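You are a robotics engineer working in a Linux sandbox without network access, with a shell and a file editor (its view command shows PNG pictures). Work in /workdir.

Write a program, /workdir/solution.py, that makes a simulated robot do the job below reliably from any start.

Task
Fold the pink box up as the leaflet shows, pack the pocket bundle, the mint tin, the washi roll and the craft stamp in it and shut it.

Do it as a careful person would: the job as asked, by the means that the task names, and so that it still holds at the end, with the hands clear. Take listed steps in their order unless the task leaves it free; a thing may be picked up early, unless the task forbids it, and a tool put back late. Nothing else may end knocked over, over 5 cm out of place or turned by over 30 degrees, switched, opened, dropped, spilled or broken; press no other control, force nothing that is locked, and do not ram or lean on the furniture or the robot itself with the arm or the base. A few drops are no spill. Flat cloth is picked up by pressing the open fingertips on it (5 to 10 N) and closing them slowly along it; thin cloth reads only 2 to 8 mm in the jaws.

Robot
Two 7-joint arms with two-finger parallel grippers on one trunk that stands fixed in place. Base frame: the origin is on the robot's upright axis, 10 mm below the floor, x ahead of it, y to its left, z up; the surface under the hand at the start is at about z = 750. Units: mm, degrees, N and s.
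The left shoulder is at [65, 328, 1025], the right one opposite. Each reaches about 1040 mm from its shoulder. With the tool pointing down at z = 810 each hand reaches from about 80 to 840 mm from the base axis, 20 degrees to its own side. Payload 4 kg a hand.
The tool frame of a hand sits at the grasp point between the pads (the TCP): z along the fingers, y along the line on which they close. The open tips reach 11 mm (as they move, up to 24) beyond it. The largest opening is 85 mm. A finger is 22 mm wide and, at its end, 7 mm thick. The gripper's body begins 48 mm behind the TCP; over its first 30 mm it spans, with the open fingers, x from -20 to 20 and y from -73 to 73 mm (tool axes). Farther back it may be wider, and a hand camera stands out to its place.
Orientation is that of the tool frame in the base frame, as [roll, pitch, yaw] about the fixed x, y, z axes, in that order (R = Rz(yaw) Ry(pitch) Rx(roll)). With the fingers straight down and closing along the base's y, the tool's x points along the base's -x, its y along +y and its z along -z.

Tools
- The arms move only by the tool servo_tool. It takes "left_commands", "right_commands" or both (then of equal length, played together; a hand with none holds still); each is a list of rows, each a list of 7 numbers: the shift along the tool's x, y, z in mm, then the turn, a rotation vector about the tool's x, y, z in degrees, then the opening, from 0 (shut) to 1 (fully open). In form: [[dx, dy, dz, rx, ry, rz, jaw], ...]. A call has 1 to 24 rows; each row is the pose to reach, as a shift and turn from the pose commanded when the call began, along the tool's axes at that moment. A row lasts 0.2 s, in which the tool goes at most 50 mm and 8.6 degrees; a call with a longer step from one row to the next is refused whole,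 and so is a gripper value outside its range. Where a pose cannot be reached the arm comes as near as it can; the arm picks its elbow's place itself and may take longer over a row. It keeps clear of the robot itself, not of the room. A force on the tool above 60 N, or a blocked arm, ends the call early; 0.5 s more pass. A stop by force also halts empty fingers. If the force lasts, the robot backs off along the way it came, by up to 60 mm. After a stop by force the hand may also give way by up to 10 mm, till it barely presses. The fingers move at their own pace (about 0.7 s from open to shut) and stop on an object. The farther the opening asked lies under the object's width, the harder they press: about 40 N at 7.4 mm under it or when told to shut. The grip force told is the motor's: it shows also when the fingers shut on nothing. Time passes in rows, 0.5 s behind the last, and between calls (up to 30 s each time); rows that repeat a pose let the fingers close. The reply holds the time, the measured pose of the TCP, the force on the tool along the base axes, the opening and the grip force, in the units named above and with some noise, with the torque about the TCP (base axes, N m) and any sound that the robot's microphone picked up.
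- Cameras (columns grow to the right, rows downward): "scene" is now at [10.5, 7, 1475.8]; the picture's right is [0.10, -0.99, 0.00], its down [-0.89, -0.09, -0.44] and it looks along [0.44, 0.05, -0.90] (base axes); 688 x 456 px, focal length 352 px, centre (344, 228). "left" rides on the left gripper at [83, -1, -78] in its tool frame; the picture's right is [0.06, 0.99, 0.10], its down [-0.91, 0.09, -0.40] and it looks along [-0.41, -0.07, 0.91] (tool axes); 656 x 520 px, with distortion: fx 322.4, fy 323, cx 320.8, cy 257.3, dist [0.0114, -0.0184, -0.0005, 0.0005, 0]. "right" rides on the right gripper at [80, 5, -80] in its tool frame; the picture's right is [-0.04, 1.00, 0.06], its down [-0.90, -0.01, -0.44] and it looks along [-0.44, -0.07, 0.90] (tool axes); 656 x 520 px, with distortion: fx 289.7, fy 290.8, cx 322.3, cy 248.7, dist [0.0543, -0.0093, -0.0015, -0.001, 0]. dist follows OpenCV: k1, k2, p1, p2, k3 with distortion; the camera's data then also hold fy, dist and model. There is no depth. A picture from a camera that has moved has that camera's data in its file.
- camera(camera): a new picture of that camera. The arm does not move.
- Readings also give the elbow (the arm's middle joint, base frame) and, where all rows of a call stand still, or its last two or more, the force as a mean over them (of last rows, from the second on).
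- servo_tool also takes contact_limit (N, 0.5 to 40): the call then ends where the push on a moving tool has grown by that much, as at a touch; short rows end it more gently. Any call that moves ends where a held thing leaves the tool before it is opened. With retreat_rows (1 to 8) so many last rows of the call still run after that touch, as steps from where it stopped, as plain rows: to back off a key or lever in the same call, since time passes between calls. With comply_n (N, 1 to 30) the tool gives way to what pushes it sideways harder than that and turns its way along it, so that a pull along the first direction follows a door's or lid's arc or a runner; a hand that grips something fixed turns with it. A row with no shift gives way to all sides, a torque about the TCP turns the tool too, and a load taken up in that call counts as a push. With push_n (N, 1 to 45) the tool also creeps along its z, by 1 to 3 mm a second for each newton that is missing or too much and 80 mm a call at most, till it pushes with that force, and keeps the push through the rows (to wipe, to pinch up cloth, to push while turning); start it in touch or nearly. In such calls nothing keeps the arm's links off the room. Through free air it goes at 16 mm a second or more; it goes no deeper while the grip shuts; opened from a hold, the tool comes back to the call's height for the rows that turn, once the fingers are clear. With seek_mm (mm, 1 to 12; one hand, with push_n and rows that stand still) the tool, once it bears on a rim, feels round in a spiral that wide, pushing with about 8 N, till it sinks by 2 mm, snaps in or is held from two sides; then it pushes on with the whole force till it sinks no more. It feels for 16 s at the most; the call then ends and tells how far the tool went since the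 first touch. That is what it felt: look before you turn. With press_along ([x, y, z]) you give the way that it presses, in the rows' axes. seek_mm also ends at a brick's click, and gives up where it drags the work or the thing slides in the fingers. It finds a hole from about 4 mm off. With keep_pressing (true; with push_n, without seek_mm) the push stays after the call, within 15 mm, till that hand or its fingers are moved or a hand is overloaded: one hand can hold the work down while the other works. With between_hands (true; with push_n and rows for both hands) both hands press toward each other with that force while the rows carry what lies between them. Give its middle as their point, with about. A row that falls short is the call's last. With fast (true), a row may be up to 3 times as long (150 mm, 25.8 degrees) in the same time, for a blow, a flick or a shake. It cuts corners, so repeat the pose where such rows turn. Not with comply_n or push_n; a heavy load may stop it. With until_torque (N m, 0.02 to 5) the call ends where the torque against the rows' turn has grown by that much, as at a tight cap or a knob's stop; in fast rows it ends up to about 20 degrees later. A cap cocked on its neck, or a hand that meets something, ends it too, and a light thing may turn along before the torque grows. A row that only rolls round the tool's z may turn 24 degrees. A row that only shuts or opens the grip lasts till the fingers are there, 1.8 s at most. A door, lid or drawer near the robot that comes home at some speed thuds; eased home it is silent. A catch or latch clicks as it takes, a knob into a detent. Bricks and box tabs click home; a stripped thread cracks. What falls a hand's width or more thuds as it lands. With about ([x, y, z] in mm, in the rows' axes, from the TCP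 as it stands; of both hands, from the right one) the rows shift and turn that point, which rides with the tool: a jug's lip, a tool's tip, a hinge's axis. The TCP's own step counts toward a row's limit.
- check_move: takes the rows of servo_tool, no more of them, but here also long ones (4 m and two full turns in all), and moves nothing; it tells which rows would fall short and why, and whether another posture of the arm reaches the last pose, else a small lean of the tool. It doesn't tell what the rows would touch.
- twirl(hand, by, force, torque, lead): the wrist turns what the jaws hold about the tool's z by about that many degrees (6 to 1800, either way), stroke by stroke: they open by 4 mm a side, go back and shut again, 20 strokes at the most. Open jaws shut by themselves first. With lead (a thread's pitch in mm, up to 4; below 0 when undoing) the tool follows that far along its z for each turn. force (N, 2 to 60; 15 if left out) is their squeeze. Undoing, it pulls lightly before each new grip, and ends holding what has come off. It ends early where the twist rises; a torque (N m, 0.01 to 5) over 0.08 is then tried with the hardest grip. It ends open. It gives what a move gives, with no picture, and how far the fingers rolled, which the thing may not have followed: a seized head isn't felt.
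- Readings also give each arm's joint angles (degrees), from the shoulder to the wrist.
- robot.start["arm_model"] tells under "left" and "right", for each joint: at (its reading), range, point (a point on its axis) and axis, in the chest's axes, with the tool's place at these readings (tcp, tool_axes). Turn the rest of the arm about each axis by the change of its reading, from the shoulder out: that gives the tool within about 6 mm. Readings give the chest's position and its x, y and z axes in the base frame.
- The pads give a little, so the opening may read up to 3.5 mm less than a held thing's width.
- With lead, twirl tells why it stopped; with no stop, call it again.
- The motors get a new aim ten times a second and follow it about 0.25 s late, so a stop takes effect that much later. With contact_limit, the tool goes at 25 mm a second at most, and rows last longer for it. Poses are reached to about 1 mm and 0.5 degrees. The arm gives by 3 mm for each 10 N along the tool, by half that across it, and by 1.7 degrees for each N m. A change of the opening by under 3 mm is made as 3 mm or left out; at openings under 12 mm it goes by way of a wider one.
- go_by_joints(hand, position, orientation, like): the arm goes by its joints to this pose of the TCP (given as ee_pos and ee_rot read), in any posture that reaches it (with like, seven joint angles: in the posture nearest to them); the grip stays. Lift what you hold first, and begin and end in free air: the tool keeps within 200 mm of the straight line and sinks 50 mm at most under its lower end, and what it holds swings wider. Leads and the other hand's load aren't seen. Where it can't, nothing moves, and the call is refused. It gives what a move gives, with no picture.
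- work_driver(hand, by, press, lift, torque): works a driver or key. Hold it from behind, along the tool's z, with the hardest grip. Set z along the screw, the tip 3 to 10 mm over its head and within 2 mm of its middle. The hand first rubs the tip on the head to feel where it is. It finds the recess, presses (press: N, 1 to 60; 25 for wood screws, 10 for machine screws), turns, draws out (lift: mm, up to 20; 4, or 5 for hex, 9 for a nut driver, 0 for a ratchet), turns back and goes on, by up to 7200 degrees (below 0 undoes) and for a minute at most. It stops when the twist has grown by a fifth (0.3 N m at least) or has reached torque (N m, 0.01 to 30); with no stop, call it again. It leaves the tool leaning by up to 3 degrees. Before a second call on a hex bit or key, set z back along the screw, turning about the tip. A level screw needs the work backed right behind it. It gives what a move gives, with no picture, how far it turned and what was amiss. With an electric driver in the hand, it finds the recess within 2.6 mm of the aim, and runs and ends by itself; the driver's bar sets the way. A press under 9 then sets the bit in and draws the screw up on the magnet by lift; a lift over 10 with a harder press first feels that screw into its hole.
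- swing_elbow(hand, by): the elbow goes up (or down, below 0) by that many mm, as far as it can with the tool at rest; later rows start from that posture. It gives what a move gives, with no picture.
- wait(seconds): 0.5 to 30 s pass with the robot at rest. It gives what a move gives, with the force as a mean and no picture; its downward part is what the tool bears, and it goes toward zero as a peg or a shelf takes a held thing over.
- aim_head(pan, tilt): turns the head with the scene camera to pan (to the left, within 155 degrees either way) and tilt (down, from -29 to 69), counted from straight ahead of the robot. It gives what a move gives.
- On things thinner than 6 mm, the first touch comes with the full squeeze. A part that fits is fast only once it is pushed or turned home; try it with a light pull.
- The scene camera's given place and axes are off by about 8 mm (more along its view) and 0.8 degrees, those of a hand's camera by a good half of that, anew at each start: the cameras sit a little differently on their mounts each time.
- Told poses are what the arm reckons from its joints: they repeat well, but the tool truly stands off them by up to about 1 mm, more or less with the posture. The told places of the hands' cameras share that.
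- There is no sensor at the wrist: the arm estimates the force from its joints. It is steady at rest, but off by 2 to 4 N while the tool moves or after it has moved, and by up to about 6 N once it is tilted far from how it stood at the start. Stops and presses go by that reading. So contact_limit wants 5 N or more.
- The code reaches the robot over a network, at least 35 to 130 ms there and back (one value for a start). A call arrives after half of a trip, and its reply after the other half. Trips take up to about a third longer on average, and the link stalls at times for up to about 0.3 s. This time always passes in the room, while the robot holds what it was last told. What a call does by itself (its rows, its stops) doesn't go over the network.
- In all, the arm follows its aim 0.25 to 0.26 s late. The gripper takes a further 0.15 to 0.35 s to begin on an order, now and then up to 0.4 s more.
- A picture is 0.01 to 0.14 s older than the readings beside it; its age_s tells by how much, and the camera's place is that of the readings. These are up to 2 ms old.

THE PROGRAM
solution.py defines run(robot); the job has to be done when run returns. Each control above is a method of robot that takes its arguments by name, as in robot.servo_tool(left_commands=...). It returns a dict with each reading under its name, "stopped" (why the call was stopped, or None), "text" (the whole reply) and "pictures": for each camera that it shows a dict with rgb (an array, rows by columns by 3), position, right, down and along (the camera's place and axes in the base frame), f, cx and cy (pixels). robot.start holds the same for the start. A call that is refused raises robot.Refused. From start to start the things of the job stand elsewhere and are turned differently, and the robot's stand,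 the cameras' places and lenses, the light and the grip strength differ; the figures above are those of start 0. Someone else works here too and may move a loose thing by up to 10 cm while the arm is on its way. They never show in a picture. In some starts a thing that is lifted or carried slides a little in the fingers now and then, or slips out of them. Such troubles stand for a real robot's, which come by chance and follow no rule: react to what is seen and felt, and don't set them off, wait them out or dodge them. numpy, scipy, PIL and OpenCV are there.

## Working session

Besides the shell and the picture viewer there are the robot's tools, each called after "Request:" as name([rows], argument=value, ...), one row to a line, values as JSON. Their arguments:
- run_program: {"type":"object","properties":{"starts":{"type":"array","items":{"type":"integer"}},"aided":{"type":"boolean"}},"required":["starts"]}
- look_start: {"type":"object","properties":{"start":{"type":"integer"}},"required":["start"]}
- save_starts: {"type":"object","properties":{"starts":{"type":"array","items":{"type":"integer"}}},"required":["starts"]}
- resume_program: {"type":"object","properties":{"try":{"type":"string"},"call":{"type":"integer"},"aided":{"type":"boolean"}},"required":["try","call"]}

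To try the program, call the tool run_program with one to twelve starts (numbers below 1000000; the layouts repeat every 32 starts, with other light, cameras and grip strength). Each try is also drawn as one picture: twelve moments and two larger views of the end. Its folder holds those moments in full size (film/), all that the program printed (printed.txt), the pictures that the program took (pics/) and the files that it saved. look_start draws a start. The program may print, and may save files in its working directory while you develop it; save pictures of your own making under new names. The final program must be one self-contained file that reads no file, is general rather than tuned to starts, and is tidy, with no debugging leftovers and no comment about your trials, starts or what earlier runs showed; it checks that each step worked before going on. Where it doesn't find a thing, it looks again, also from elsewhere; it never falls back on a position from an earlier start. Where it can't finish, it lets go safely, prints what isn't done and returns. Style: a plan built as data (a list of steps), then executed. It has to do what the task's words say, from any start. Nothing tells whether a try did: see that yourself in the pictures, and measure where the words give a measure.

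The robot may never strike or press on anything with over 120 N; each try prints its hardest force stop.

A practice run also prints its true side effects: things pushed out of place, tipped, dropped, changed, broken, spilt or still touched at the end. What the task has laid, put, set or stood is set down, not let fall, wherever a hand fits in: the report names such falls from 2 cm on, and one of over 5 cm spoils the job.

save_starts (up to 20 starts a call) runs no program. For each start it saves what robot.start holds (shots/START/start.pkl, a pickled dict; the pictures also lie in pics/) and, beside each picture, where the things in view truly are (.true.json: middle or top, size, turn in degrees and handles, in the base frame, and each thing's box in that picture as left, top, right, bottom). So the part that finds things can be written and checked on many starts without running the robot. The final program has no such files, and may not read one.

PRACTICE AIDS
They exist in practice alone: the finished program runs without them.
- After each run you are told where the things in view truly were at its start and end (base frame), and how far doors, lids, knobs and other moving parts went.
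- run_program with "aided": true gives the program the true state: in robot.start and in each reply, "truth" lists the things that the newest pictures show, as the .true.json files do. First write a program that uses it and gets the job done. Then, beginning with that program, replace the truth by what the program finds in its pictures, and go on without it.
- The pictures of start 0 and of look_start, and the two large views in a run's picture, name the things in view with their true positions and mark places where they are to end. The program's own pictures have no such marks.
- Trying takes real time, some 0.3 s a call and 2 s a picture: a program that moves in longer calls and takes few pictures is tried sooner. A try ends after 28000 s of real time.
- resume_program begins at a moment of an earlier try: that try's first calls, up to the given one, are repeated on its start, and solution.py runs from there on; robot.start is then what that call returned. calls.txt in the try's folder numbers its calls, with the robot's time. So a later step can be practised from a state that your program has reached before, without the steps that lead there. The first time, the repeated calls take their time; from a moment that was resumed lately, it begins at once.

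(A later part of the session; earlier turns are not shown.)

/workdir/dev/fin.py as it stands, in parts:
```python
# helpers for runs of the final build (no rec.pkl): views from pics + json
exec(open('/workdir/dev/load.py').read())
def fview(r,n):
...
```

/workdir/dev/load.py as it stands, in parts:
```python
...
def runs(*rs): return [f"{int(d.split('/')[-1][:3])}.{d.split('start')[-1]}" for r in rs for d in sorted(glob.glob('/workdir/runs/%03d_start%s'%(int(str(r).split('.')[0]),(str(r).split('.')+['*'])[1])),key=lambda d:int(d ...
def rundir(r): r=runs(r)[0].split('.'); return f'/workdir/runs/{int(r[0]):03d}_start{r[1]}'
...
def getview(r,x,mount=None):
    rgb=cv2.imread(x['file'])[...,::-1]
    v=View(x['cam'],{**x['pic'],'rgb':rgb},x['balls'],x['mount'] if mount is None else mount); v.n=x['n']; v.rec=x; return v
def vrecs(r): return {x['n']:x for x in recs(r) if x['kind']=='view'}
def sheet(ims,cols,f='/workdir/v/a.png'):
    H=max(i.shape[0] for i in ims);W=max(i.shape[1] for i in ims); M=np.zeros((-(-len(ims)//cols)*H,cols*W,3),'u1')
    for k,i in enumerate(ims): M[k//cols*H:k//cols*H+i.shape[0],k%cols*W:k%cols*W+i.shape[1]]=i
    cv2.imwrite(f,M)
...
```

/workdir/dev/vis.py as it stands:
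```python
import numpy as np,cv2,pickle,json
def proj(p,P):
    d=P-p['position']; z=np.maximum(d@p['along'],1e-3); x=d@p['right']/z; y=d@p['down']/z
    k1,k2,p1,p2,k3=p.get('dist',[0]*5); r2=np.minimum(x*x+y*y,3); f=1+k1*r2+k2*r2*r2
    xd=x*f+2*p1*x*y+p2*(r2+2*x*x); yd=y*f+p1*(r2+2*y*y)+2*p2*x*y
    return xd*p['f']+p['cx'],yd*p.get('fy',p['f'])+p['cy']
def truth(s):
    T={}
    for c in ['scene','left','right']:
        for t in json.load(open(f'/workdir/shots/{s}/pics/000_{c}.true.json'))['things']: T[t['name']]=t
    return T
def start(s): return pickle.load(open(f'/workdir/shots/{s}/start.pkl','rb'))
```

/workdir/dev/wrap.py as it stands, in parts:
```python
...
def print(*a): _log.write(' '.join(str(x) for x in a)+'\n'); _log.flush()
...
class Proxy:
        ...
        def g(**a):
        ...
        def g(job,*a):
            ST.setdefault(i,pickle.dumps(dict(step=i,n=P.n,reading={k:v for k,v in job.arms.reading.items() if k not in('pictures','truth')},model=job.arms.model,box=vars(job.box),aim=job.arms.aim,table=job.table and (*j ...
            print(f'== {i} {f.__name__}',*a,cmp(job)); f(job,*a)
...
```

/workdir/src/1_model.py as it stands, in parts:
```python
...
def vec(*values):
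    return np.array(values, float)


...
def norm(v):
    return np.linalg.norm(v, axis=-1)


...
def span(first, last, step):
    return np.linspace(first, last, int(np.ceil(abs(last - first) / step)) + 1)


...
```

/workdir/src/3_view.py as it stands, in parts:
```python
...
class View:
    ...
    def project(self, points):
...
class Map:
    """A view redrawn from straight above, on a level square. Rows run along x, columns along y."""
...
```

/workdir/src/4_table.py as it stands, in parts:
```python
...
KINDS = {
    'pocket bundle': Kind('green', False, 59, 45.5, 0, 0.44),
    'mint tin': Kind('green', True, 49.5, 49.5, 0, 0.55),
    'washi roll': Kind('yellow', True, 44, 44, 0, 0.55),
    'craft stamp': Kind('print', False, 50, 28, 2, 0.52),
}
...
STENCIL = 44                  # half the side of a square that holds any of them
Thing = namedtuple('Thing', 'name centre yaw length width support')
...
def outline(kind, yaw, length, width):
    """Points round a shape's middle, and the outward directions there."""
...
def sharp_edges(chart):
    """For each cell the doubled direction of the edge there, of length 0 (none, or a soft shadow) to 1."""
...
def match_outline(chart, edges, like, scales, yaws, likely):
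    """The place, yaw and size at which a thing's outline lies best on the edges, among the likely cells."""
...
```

```bash
cd /workdir && dev/L 64.20 20 | head -8; dev/L 64.20 23 | head -24; cat > /tmp/a.py <<'EOF'
exec(open('/workdir/dev/load.py').read())
R=vrecs('64.20'); ims=[]
for n in (339,341):
    x=R[n]; v=getview('64.20',x); ims.append(np.uint8(255*(v.picture['rgb'][...,::-1]/255)**.7))
t=Thing(*R[341]['still']); print(t,R[341]['T']['pocket bundle'])
for n in (339,341):
    v=getview('64.20',R[n]); c=Map(v,t.centre,4+STENCIL,1); e=sharp_edges(c)
    print(match_outline(c,e,t,(0.98,1,1.03),t.yaw+span(-4,4,2),c.seen))
    a=np.uint8(np.clip(np.exp(c.colour)*1.4,0,255))[...,::-1].copy(); b=np.uint8(np.dstack([norm(e)*255]*3))
    for p in outline(KINDS[t.name],t.yaw,t.length,t.width)[0][::3]: a[int(round(p[0]+48)),int(round(p[1]+48))]=(0,0,255)
    ims.append(cv2.resize(np.hstack([a,b]),None,fx=3.3,fy=3.3))
sheet(ims,2)
EOF
python3 /tmp/a.py
```

```text
== 20 pack2 pocket bundle #337 t=595 [454,-59,730]-1.9 s0.98 e[1.0,1.5,-0.2,-0.9] 
    .338 l[-125.4,238.2,115.3] F[-2,-1,-3] 
  thing #339 at [-65,238] roll 0.72[1,0] bundle 0.51[-0,-1]
TRUE pocket bundle [-71,245,10] yaw 94 tilt 0
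    .340 l[-72.1,245.4,63.0] F[1,-1,-2] g63.6 
not there: pocket bundle 341
    .342 l[-131.1,244.7,115.5] F[0,0,-2] 
  thing #343 at [-72,245] roll 0.73[-0,0] bundle 0.51[-0,-1]
== 23 pack2 craft stamp #476 t=886 [454,-60,730]-1.5 s0.97 e[0.6,0.6,-0.2,-0.5] 
    .477 l[-12.4,295.9,114.6] F[0,0,-2] 
  thing #478 at [48,296] stamp 0.62[-0,-1]
TRUE craft stamp [49,298,10] yaw 82 tilt 0
    .479 l[48.6,297.0,63.0] F[2,-3,-4] g50.9 
    .481 l[48.7,297.0,6.9] F[-0,0,-1] g50.4 
    .482 l[48.7,297.0,7.2] F[0,-0,-0] g28.1  stamp[49,298,13]82
    .483 l[48.8,297.1,6.8] F[-0,-2,-0] g50.4  stamp[49,298,10]83
    .484 l[48.6,296.9,63.3] F[-0,1,-2] g50.4 
    .485 l[-11.6,296.5,115.0] F[1,1,-2] 
  thing #486 at [49,297] stamp 0.61[1,-1]
TRUE craft stamp [49,298,10] yaw 83 tilt 0
    .487 l[50.4,296.9,63.1] F[-0,-1,1] g50.4 
    .489 l[50.1,296.6,7.4] F[-1,-1,0] g50.4 
    .490 l[50.2,296.7,7.5] F[0,0,-1] g28.1  stamp[50,297,13]82
    .491 l[50.1,296.8,7.1] F[-2,-2,-1] g50.4  stamp[50,297,10]82
    .492 l[49.7,297.0,63.5] F[1,-0,-2] g50.4 
    .493 l[-10.0,297.2,115.0] F[1,-0,-2] 
  thing #494 at [50,297] stamp 0.60[1,0]
TRUE craft stamp [50,297,10] yaw 82 tilt 0
    .495 l[51.3,296.5,63.3] F[-1,-1,-2] g50.4 
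    .497 l[50.6,296.7,6.6] F[1,-1,-0] g50.4 
    .498 l[50.5,296.7,7.9] F[-1,-0,-1] g28.1  stamp[50,297,13]82
    .499 l[50.8,296.6,7.0] F[-0,-1,-1] g50.4  stamp[51,297,10]82
Thing(name='pocket bundle', centre=array([390.7, 188.3, 749. ]), yaw=92, length=np.float64(56.64000000000001), width=np.float64(43.68000000000001), support=0.5087858438491821) {'name': 'pocket bundle', 'centre': [391.0, 189.0, 740.0], 'size': [58.0, 44.0, 20.0], 'yaw': 92.0, 'tilt': 0, 'foot_top_z': [730.0, 750.0]}
Thing(name='pocket bundle', centre=array([390.7, 188.3, 749. ]), yaw=np.float64(92.0), length=np.float64(56.64000000000001), width=np.float64(43.68000000000001), support=0.42424798011779785)
Thing(name='pocket bundle', centre=array([390.7, 188.3, 749. ]), yaw=np.float64(92.0), length=np.float64(56.64000000000001), width=np.float64(43.68000000000001), support=0.3787100911140442)
```

View /workdir/v/a.png

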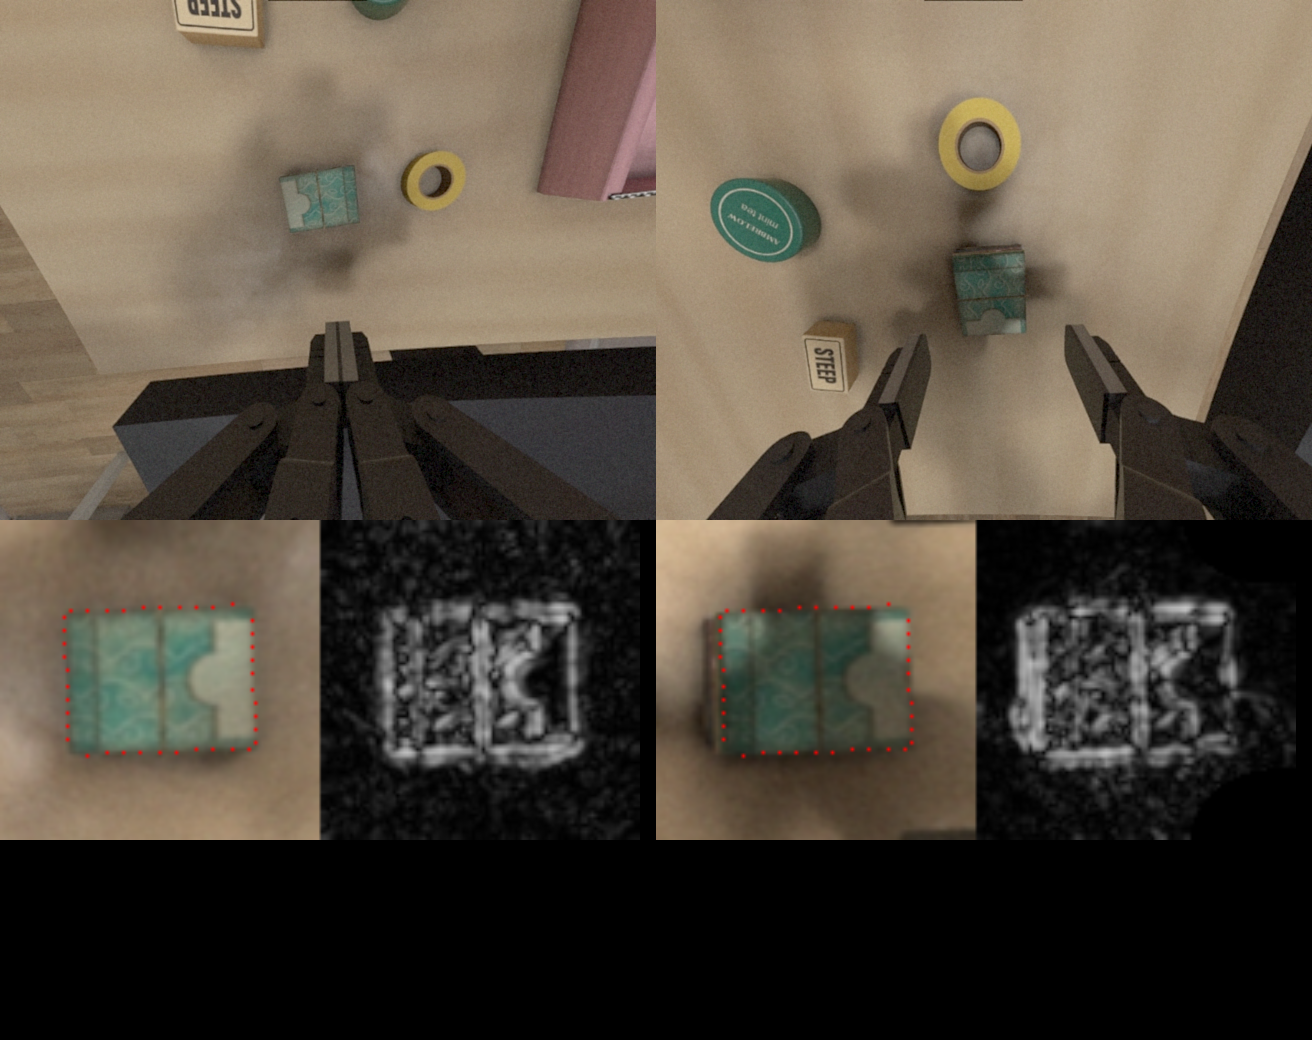

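```bash
cd /workdir && cat > /tmp/a.py <<'EOF'
exec(open('/workdir/dev/load.py').read())
ims=[]
for r in runs(64):
    best={}
    for n,x in vrecs(r).items():
        if 'place' not in x: continue
        for k in KINDS:
            t=x['T'].get(k)
            if t and t.get('tilt') and not(k=='washi roll' and t['tilt']==180):
                d=norm((x['place']-t['centre'])[:2])
                if d<best.get(k,(999,))[0]-5: best[k]=(d,n,x,t)
    for k,(d,n,x,t) in best.items():
        v=getview(r,x); u,w=v.project(vec(*t['centre'])); im=cv2.getRectSubPix(v.picture['rgb'][...,::-1].copy(),(220,220),(float(u),float(w)))
        im=cv2.resize(np.uint8(255*(im/255)**.7),None,fx=1.5,fy=1.5); cv2.putText(im,f"{r} {k.split()[1]} {t['tilt']} d{d:.0f}",(3,14),0,.5,(0,0,0)); ims.append(im)
sheet(ims,4)
EOF
python3 /tmp/a.py
```

```text
(no output)
```

View /workdir/v/a.png

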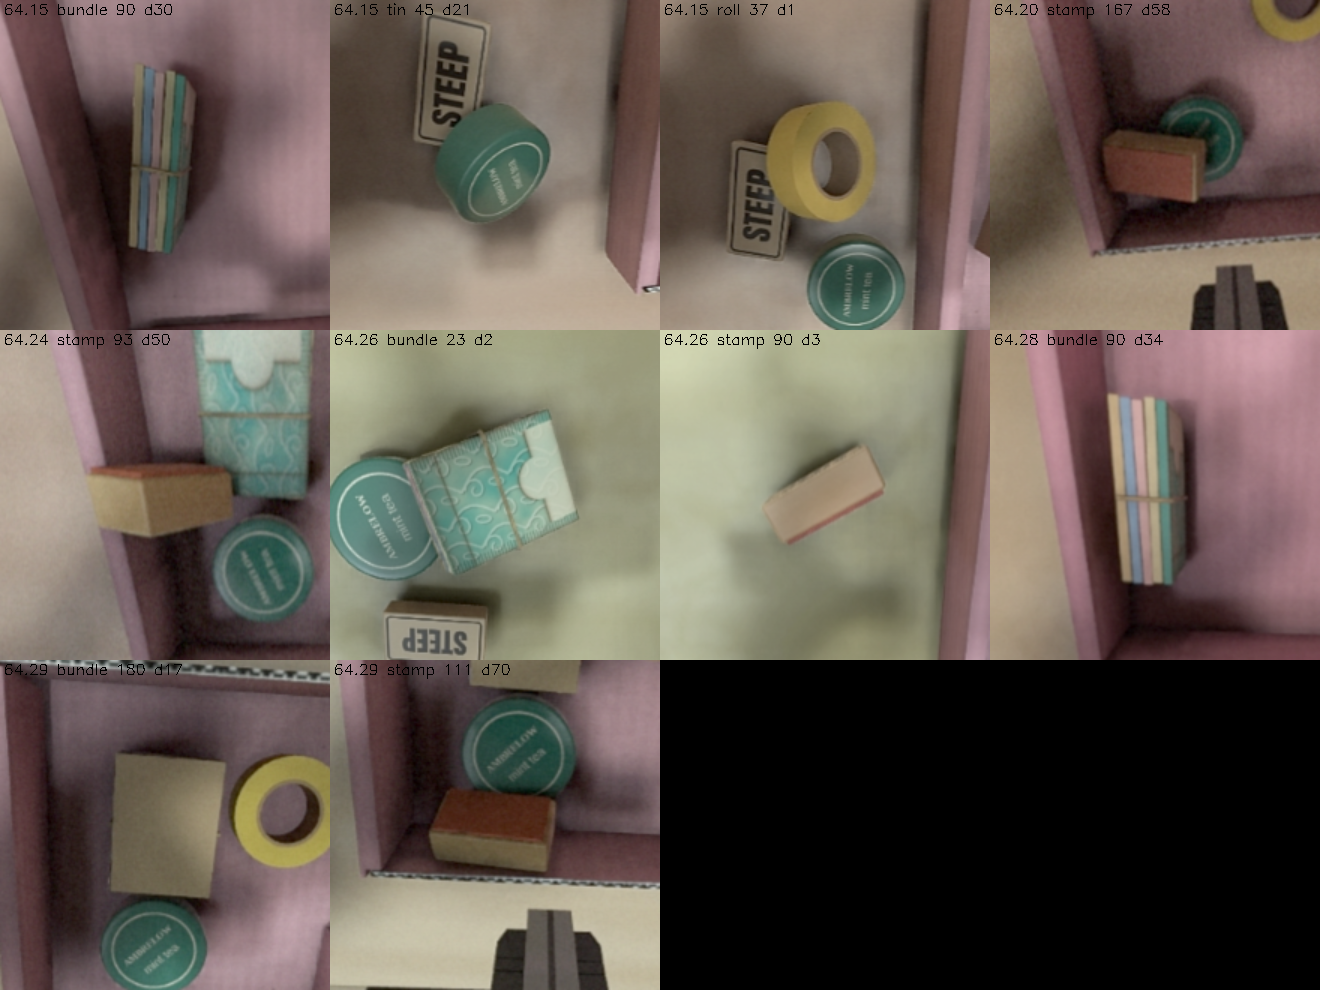

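```bash
cd /workdir && cat dev/slots.py; python3 - <<'EOF'
import glob,re,pickle
# gap reading vs. true width, and opening asked
import numpy as np
exec(open('/workdir/dev/load.py').read())
D={}
for r in runs(60,61,62,64):
    L=open(rundir(r)+'/log.txt').read(); seen=set()
    for n,x in vrecs(r).items():
        if 'still' in x:
            t=x['still']; m=re.search(r'\.%d l.* g([\d.]+)'%(n+2),L)
            if m and t[0] not in seen and t[0] in x['T']: seen.add(t[0]); w=min(x['T'][t[0]]['size'][:2]); D.setdefault(t[0],[]).append((t[4]-w,float(m.group(1))-w,float(m.group(1))-t[4],t[5]))
for k,v in D.items(): v=np.array(v); print(k,len(v),'seen-true',v[:,0].min().round(1),v[:,0].max().round(1),'gap-true',v[:,1].min().round(1),v[:,1].max().round(1),'gap-seen',v[:,2].min().round(1),v[:,2].max().round(1),'support',np.sort(v[:,3])[:3].round(2).tolist())
EOF
```

```text
import numpy as np,itertools,sys
from scipy.optimize import minimize
rng=np.random.default_rng(0)
IT={'b':(63,49,20),'t':(53,0,22),'w':(48,0,19),'s':(53,30,20)}
def sd(k,P,x,y,a):
    L,W,H=IT[k]; d=P[:,:2]-(x,y)
    if not W: return np.hypot(*d.T)-L/2
    u=np.array([np.cos(a),np.sin(a)]); q=np.abs(np.c_[d@u,d@[-u[1],u[0]]])-(W/2,L/2)
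    return np.hypot(*np.maximum(q,0).T)+np.minimum(q.max(1),0)
t=np.linspace(0,2*np.pi,32,endpoint=False)
def outl(k,x,y,a):
    L,W,H=IT[k]; c=np.c_[np.cos(t),np.sin(t)]
    if not W: return c*L/2+(x,y)
    c=c/np.abs(c).max(1)[:,None]*(W/2,L/2); u=np.array([np.cos(a),np.sin(a)])
    return c[:,:1]*u+c[:,1:]*[-u[1],u[0]]+(x,y)
hs=np.array([0,8,45,70.]);os_=np.array([7,14,32,32.])
def fing(k,x,y,a,l,z):
    L,W,H=IT[k]; w=(W or L)/2; g=w+2; u=np.array([np.cos(a),np.sin(a)]); v=np.array([-u[1],u[0]]); P=[]
    for s in (1,-1):
        o=s*(g+os_); h=hs+7
        uu=o*np.cos(l)+h*np.sin(l); zz=3+w*abs(np.sin(l))-o*np.sin(l)+h*np.cos(l)
        e=np.interp(z,zz,uu)
        for ee in (e,s*g):
            for b in (-11,-5,0,5,11): P.append((x,y)+u*ee+v*b)
    return np.array(P)
def cons(v,order):
    m=v[-1]; S=v[:-1].reshape(4,4)*[10,10,1,1]; C=[]
    for i,k in enumerate(order):
        x,y,a,l=S[i]; O=outl(k,x,y,a); F=fing(k,x,y,a,l,52); G=fing(k,x,y,a,l,24)
        C+=[69-O[:,0].max(),69+O[:,0].min(),56-O[:,1].max(),71+O[:,1].min(),80-F[:,0].max(),80+F[:,0].min(),68-F[:,1].max(),72+F[:,1].min()]
        for j in range(i):
            C+=[sd(order[j],O,*S[j][:3]).min(),sd(order[j],G,*S[j][:3]).min(),np.hypot(x-S[j][0],y-S[j][1])-35]
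    return np.array(C)-m
for lean in (0,10):
    res=[]
    for it in range(150):
        order=''.join(rng.permutation(list('btws'))); q=rng.permutation([(3,2),(-3,2),(3,-3.5),(-3,-3.5)])
        v=np.r_[np.c_[q,rng.uniform(0,3.14,4),np.zeros(4)].ravel(),-10]; L=np.radians(lean)+1e-4
        r=minimize(lambda v:-v[-1],v,jac=lambda v:-np.eye(17)[-1],constraints=dict(type='ineq',fun=cons,args=(order,)),bounds=[(-6,6),(-6,6),(-9,9),(-L,L)]*4+[(-50,50)],method='SLSQP',options=dict(maxiter=35))
        m=cons(np.r_[r.x[:-1],0],order).min(); S=r.x[:-1].reshape(4,4)*[10,10,57.3,57.3]
        res.append((round(m,1),order,S.round().astype(int).tolist()))
    print(lean); [print(x) for x in sorted(res)[::-1][:5]]
pocket bundle 30 seen-true -2.1 0.5 gap-true -7.5 29.7 gap-seen -5.4 30.0 support [0.49, 0.54, 0.59]
mint tin 30 seen-true -2.5 1.5 gap-true -0.9 0.3 gap-seen -1.5 1.8 support [0.75, 0.78, 0.79]
washi roll 30 seen-true -1.5 0.8 gap-true -1.9 0.4 gap-seen -1.9 1.1 support [0.66, 0.79, 0.79]
craft stamp 28 seen-true -2.2 2.2 gap-true -0.1 1.3 gap-seen -2.3 2.4 support [0.62, 0.65, 0.67]
```

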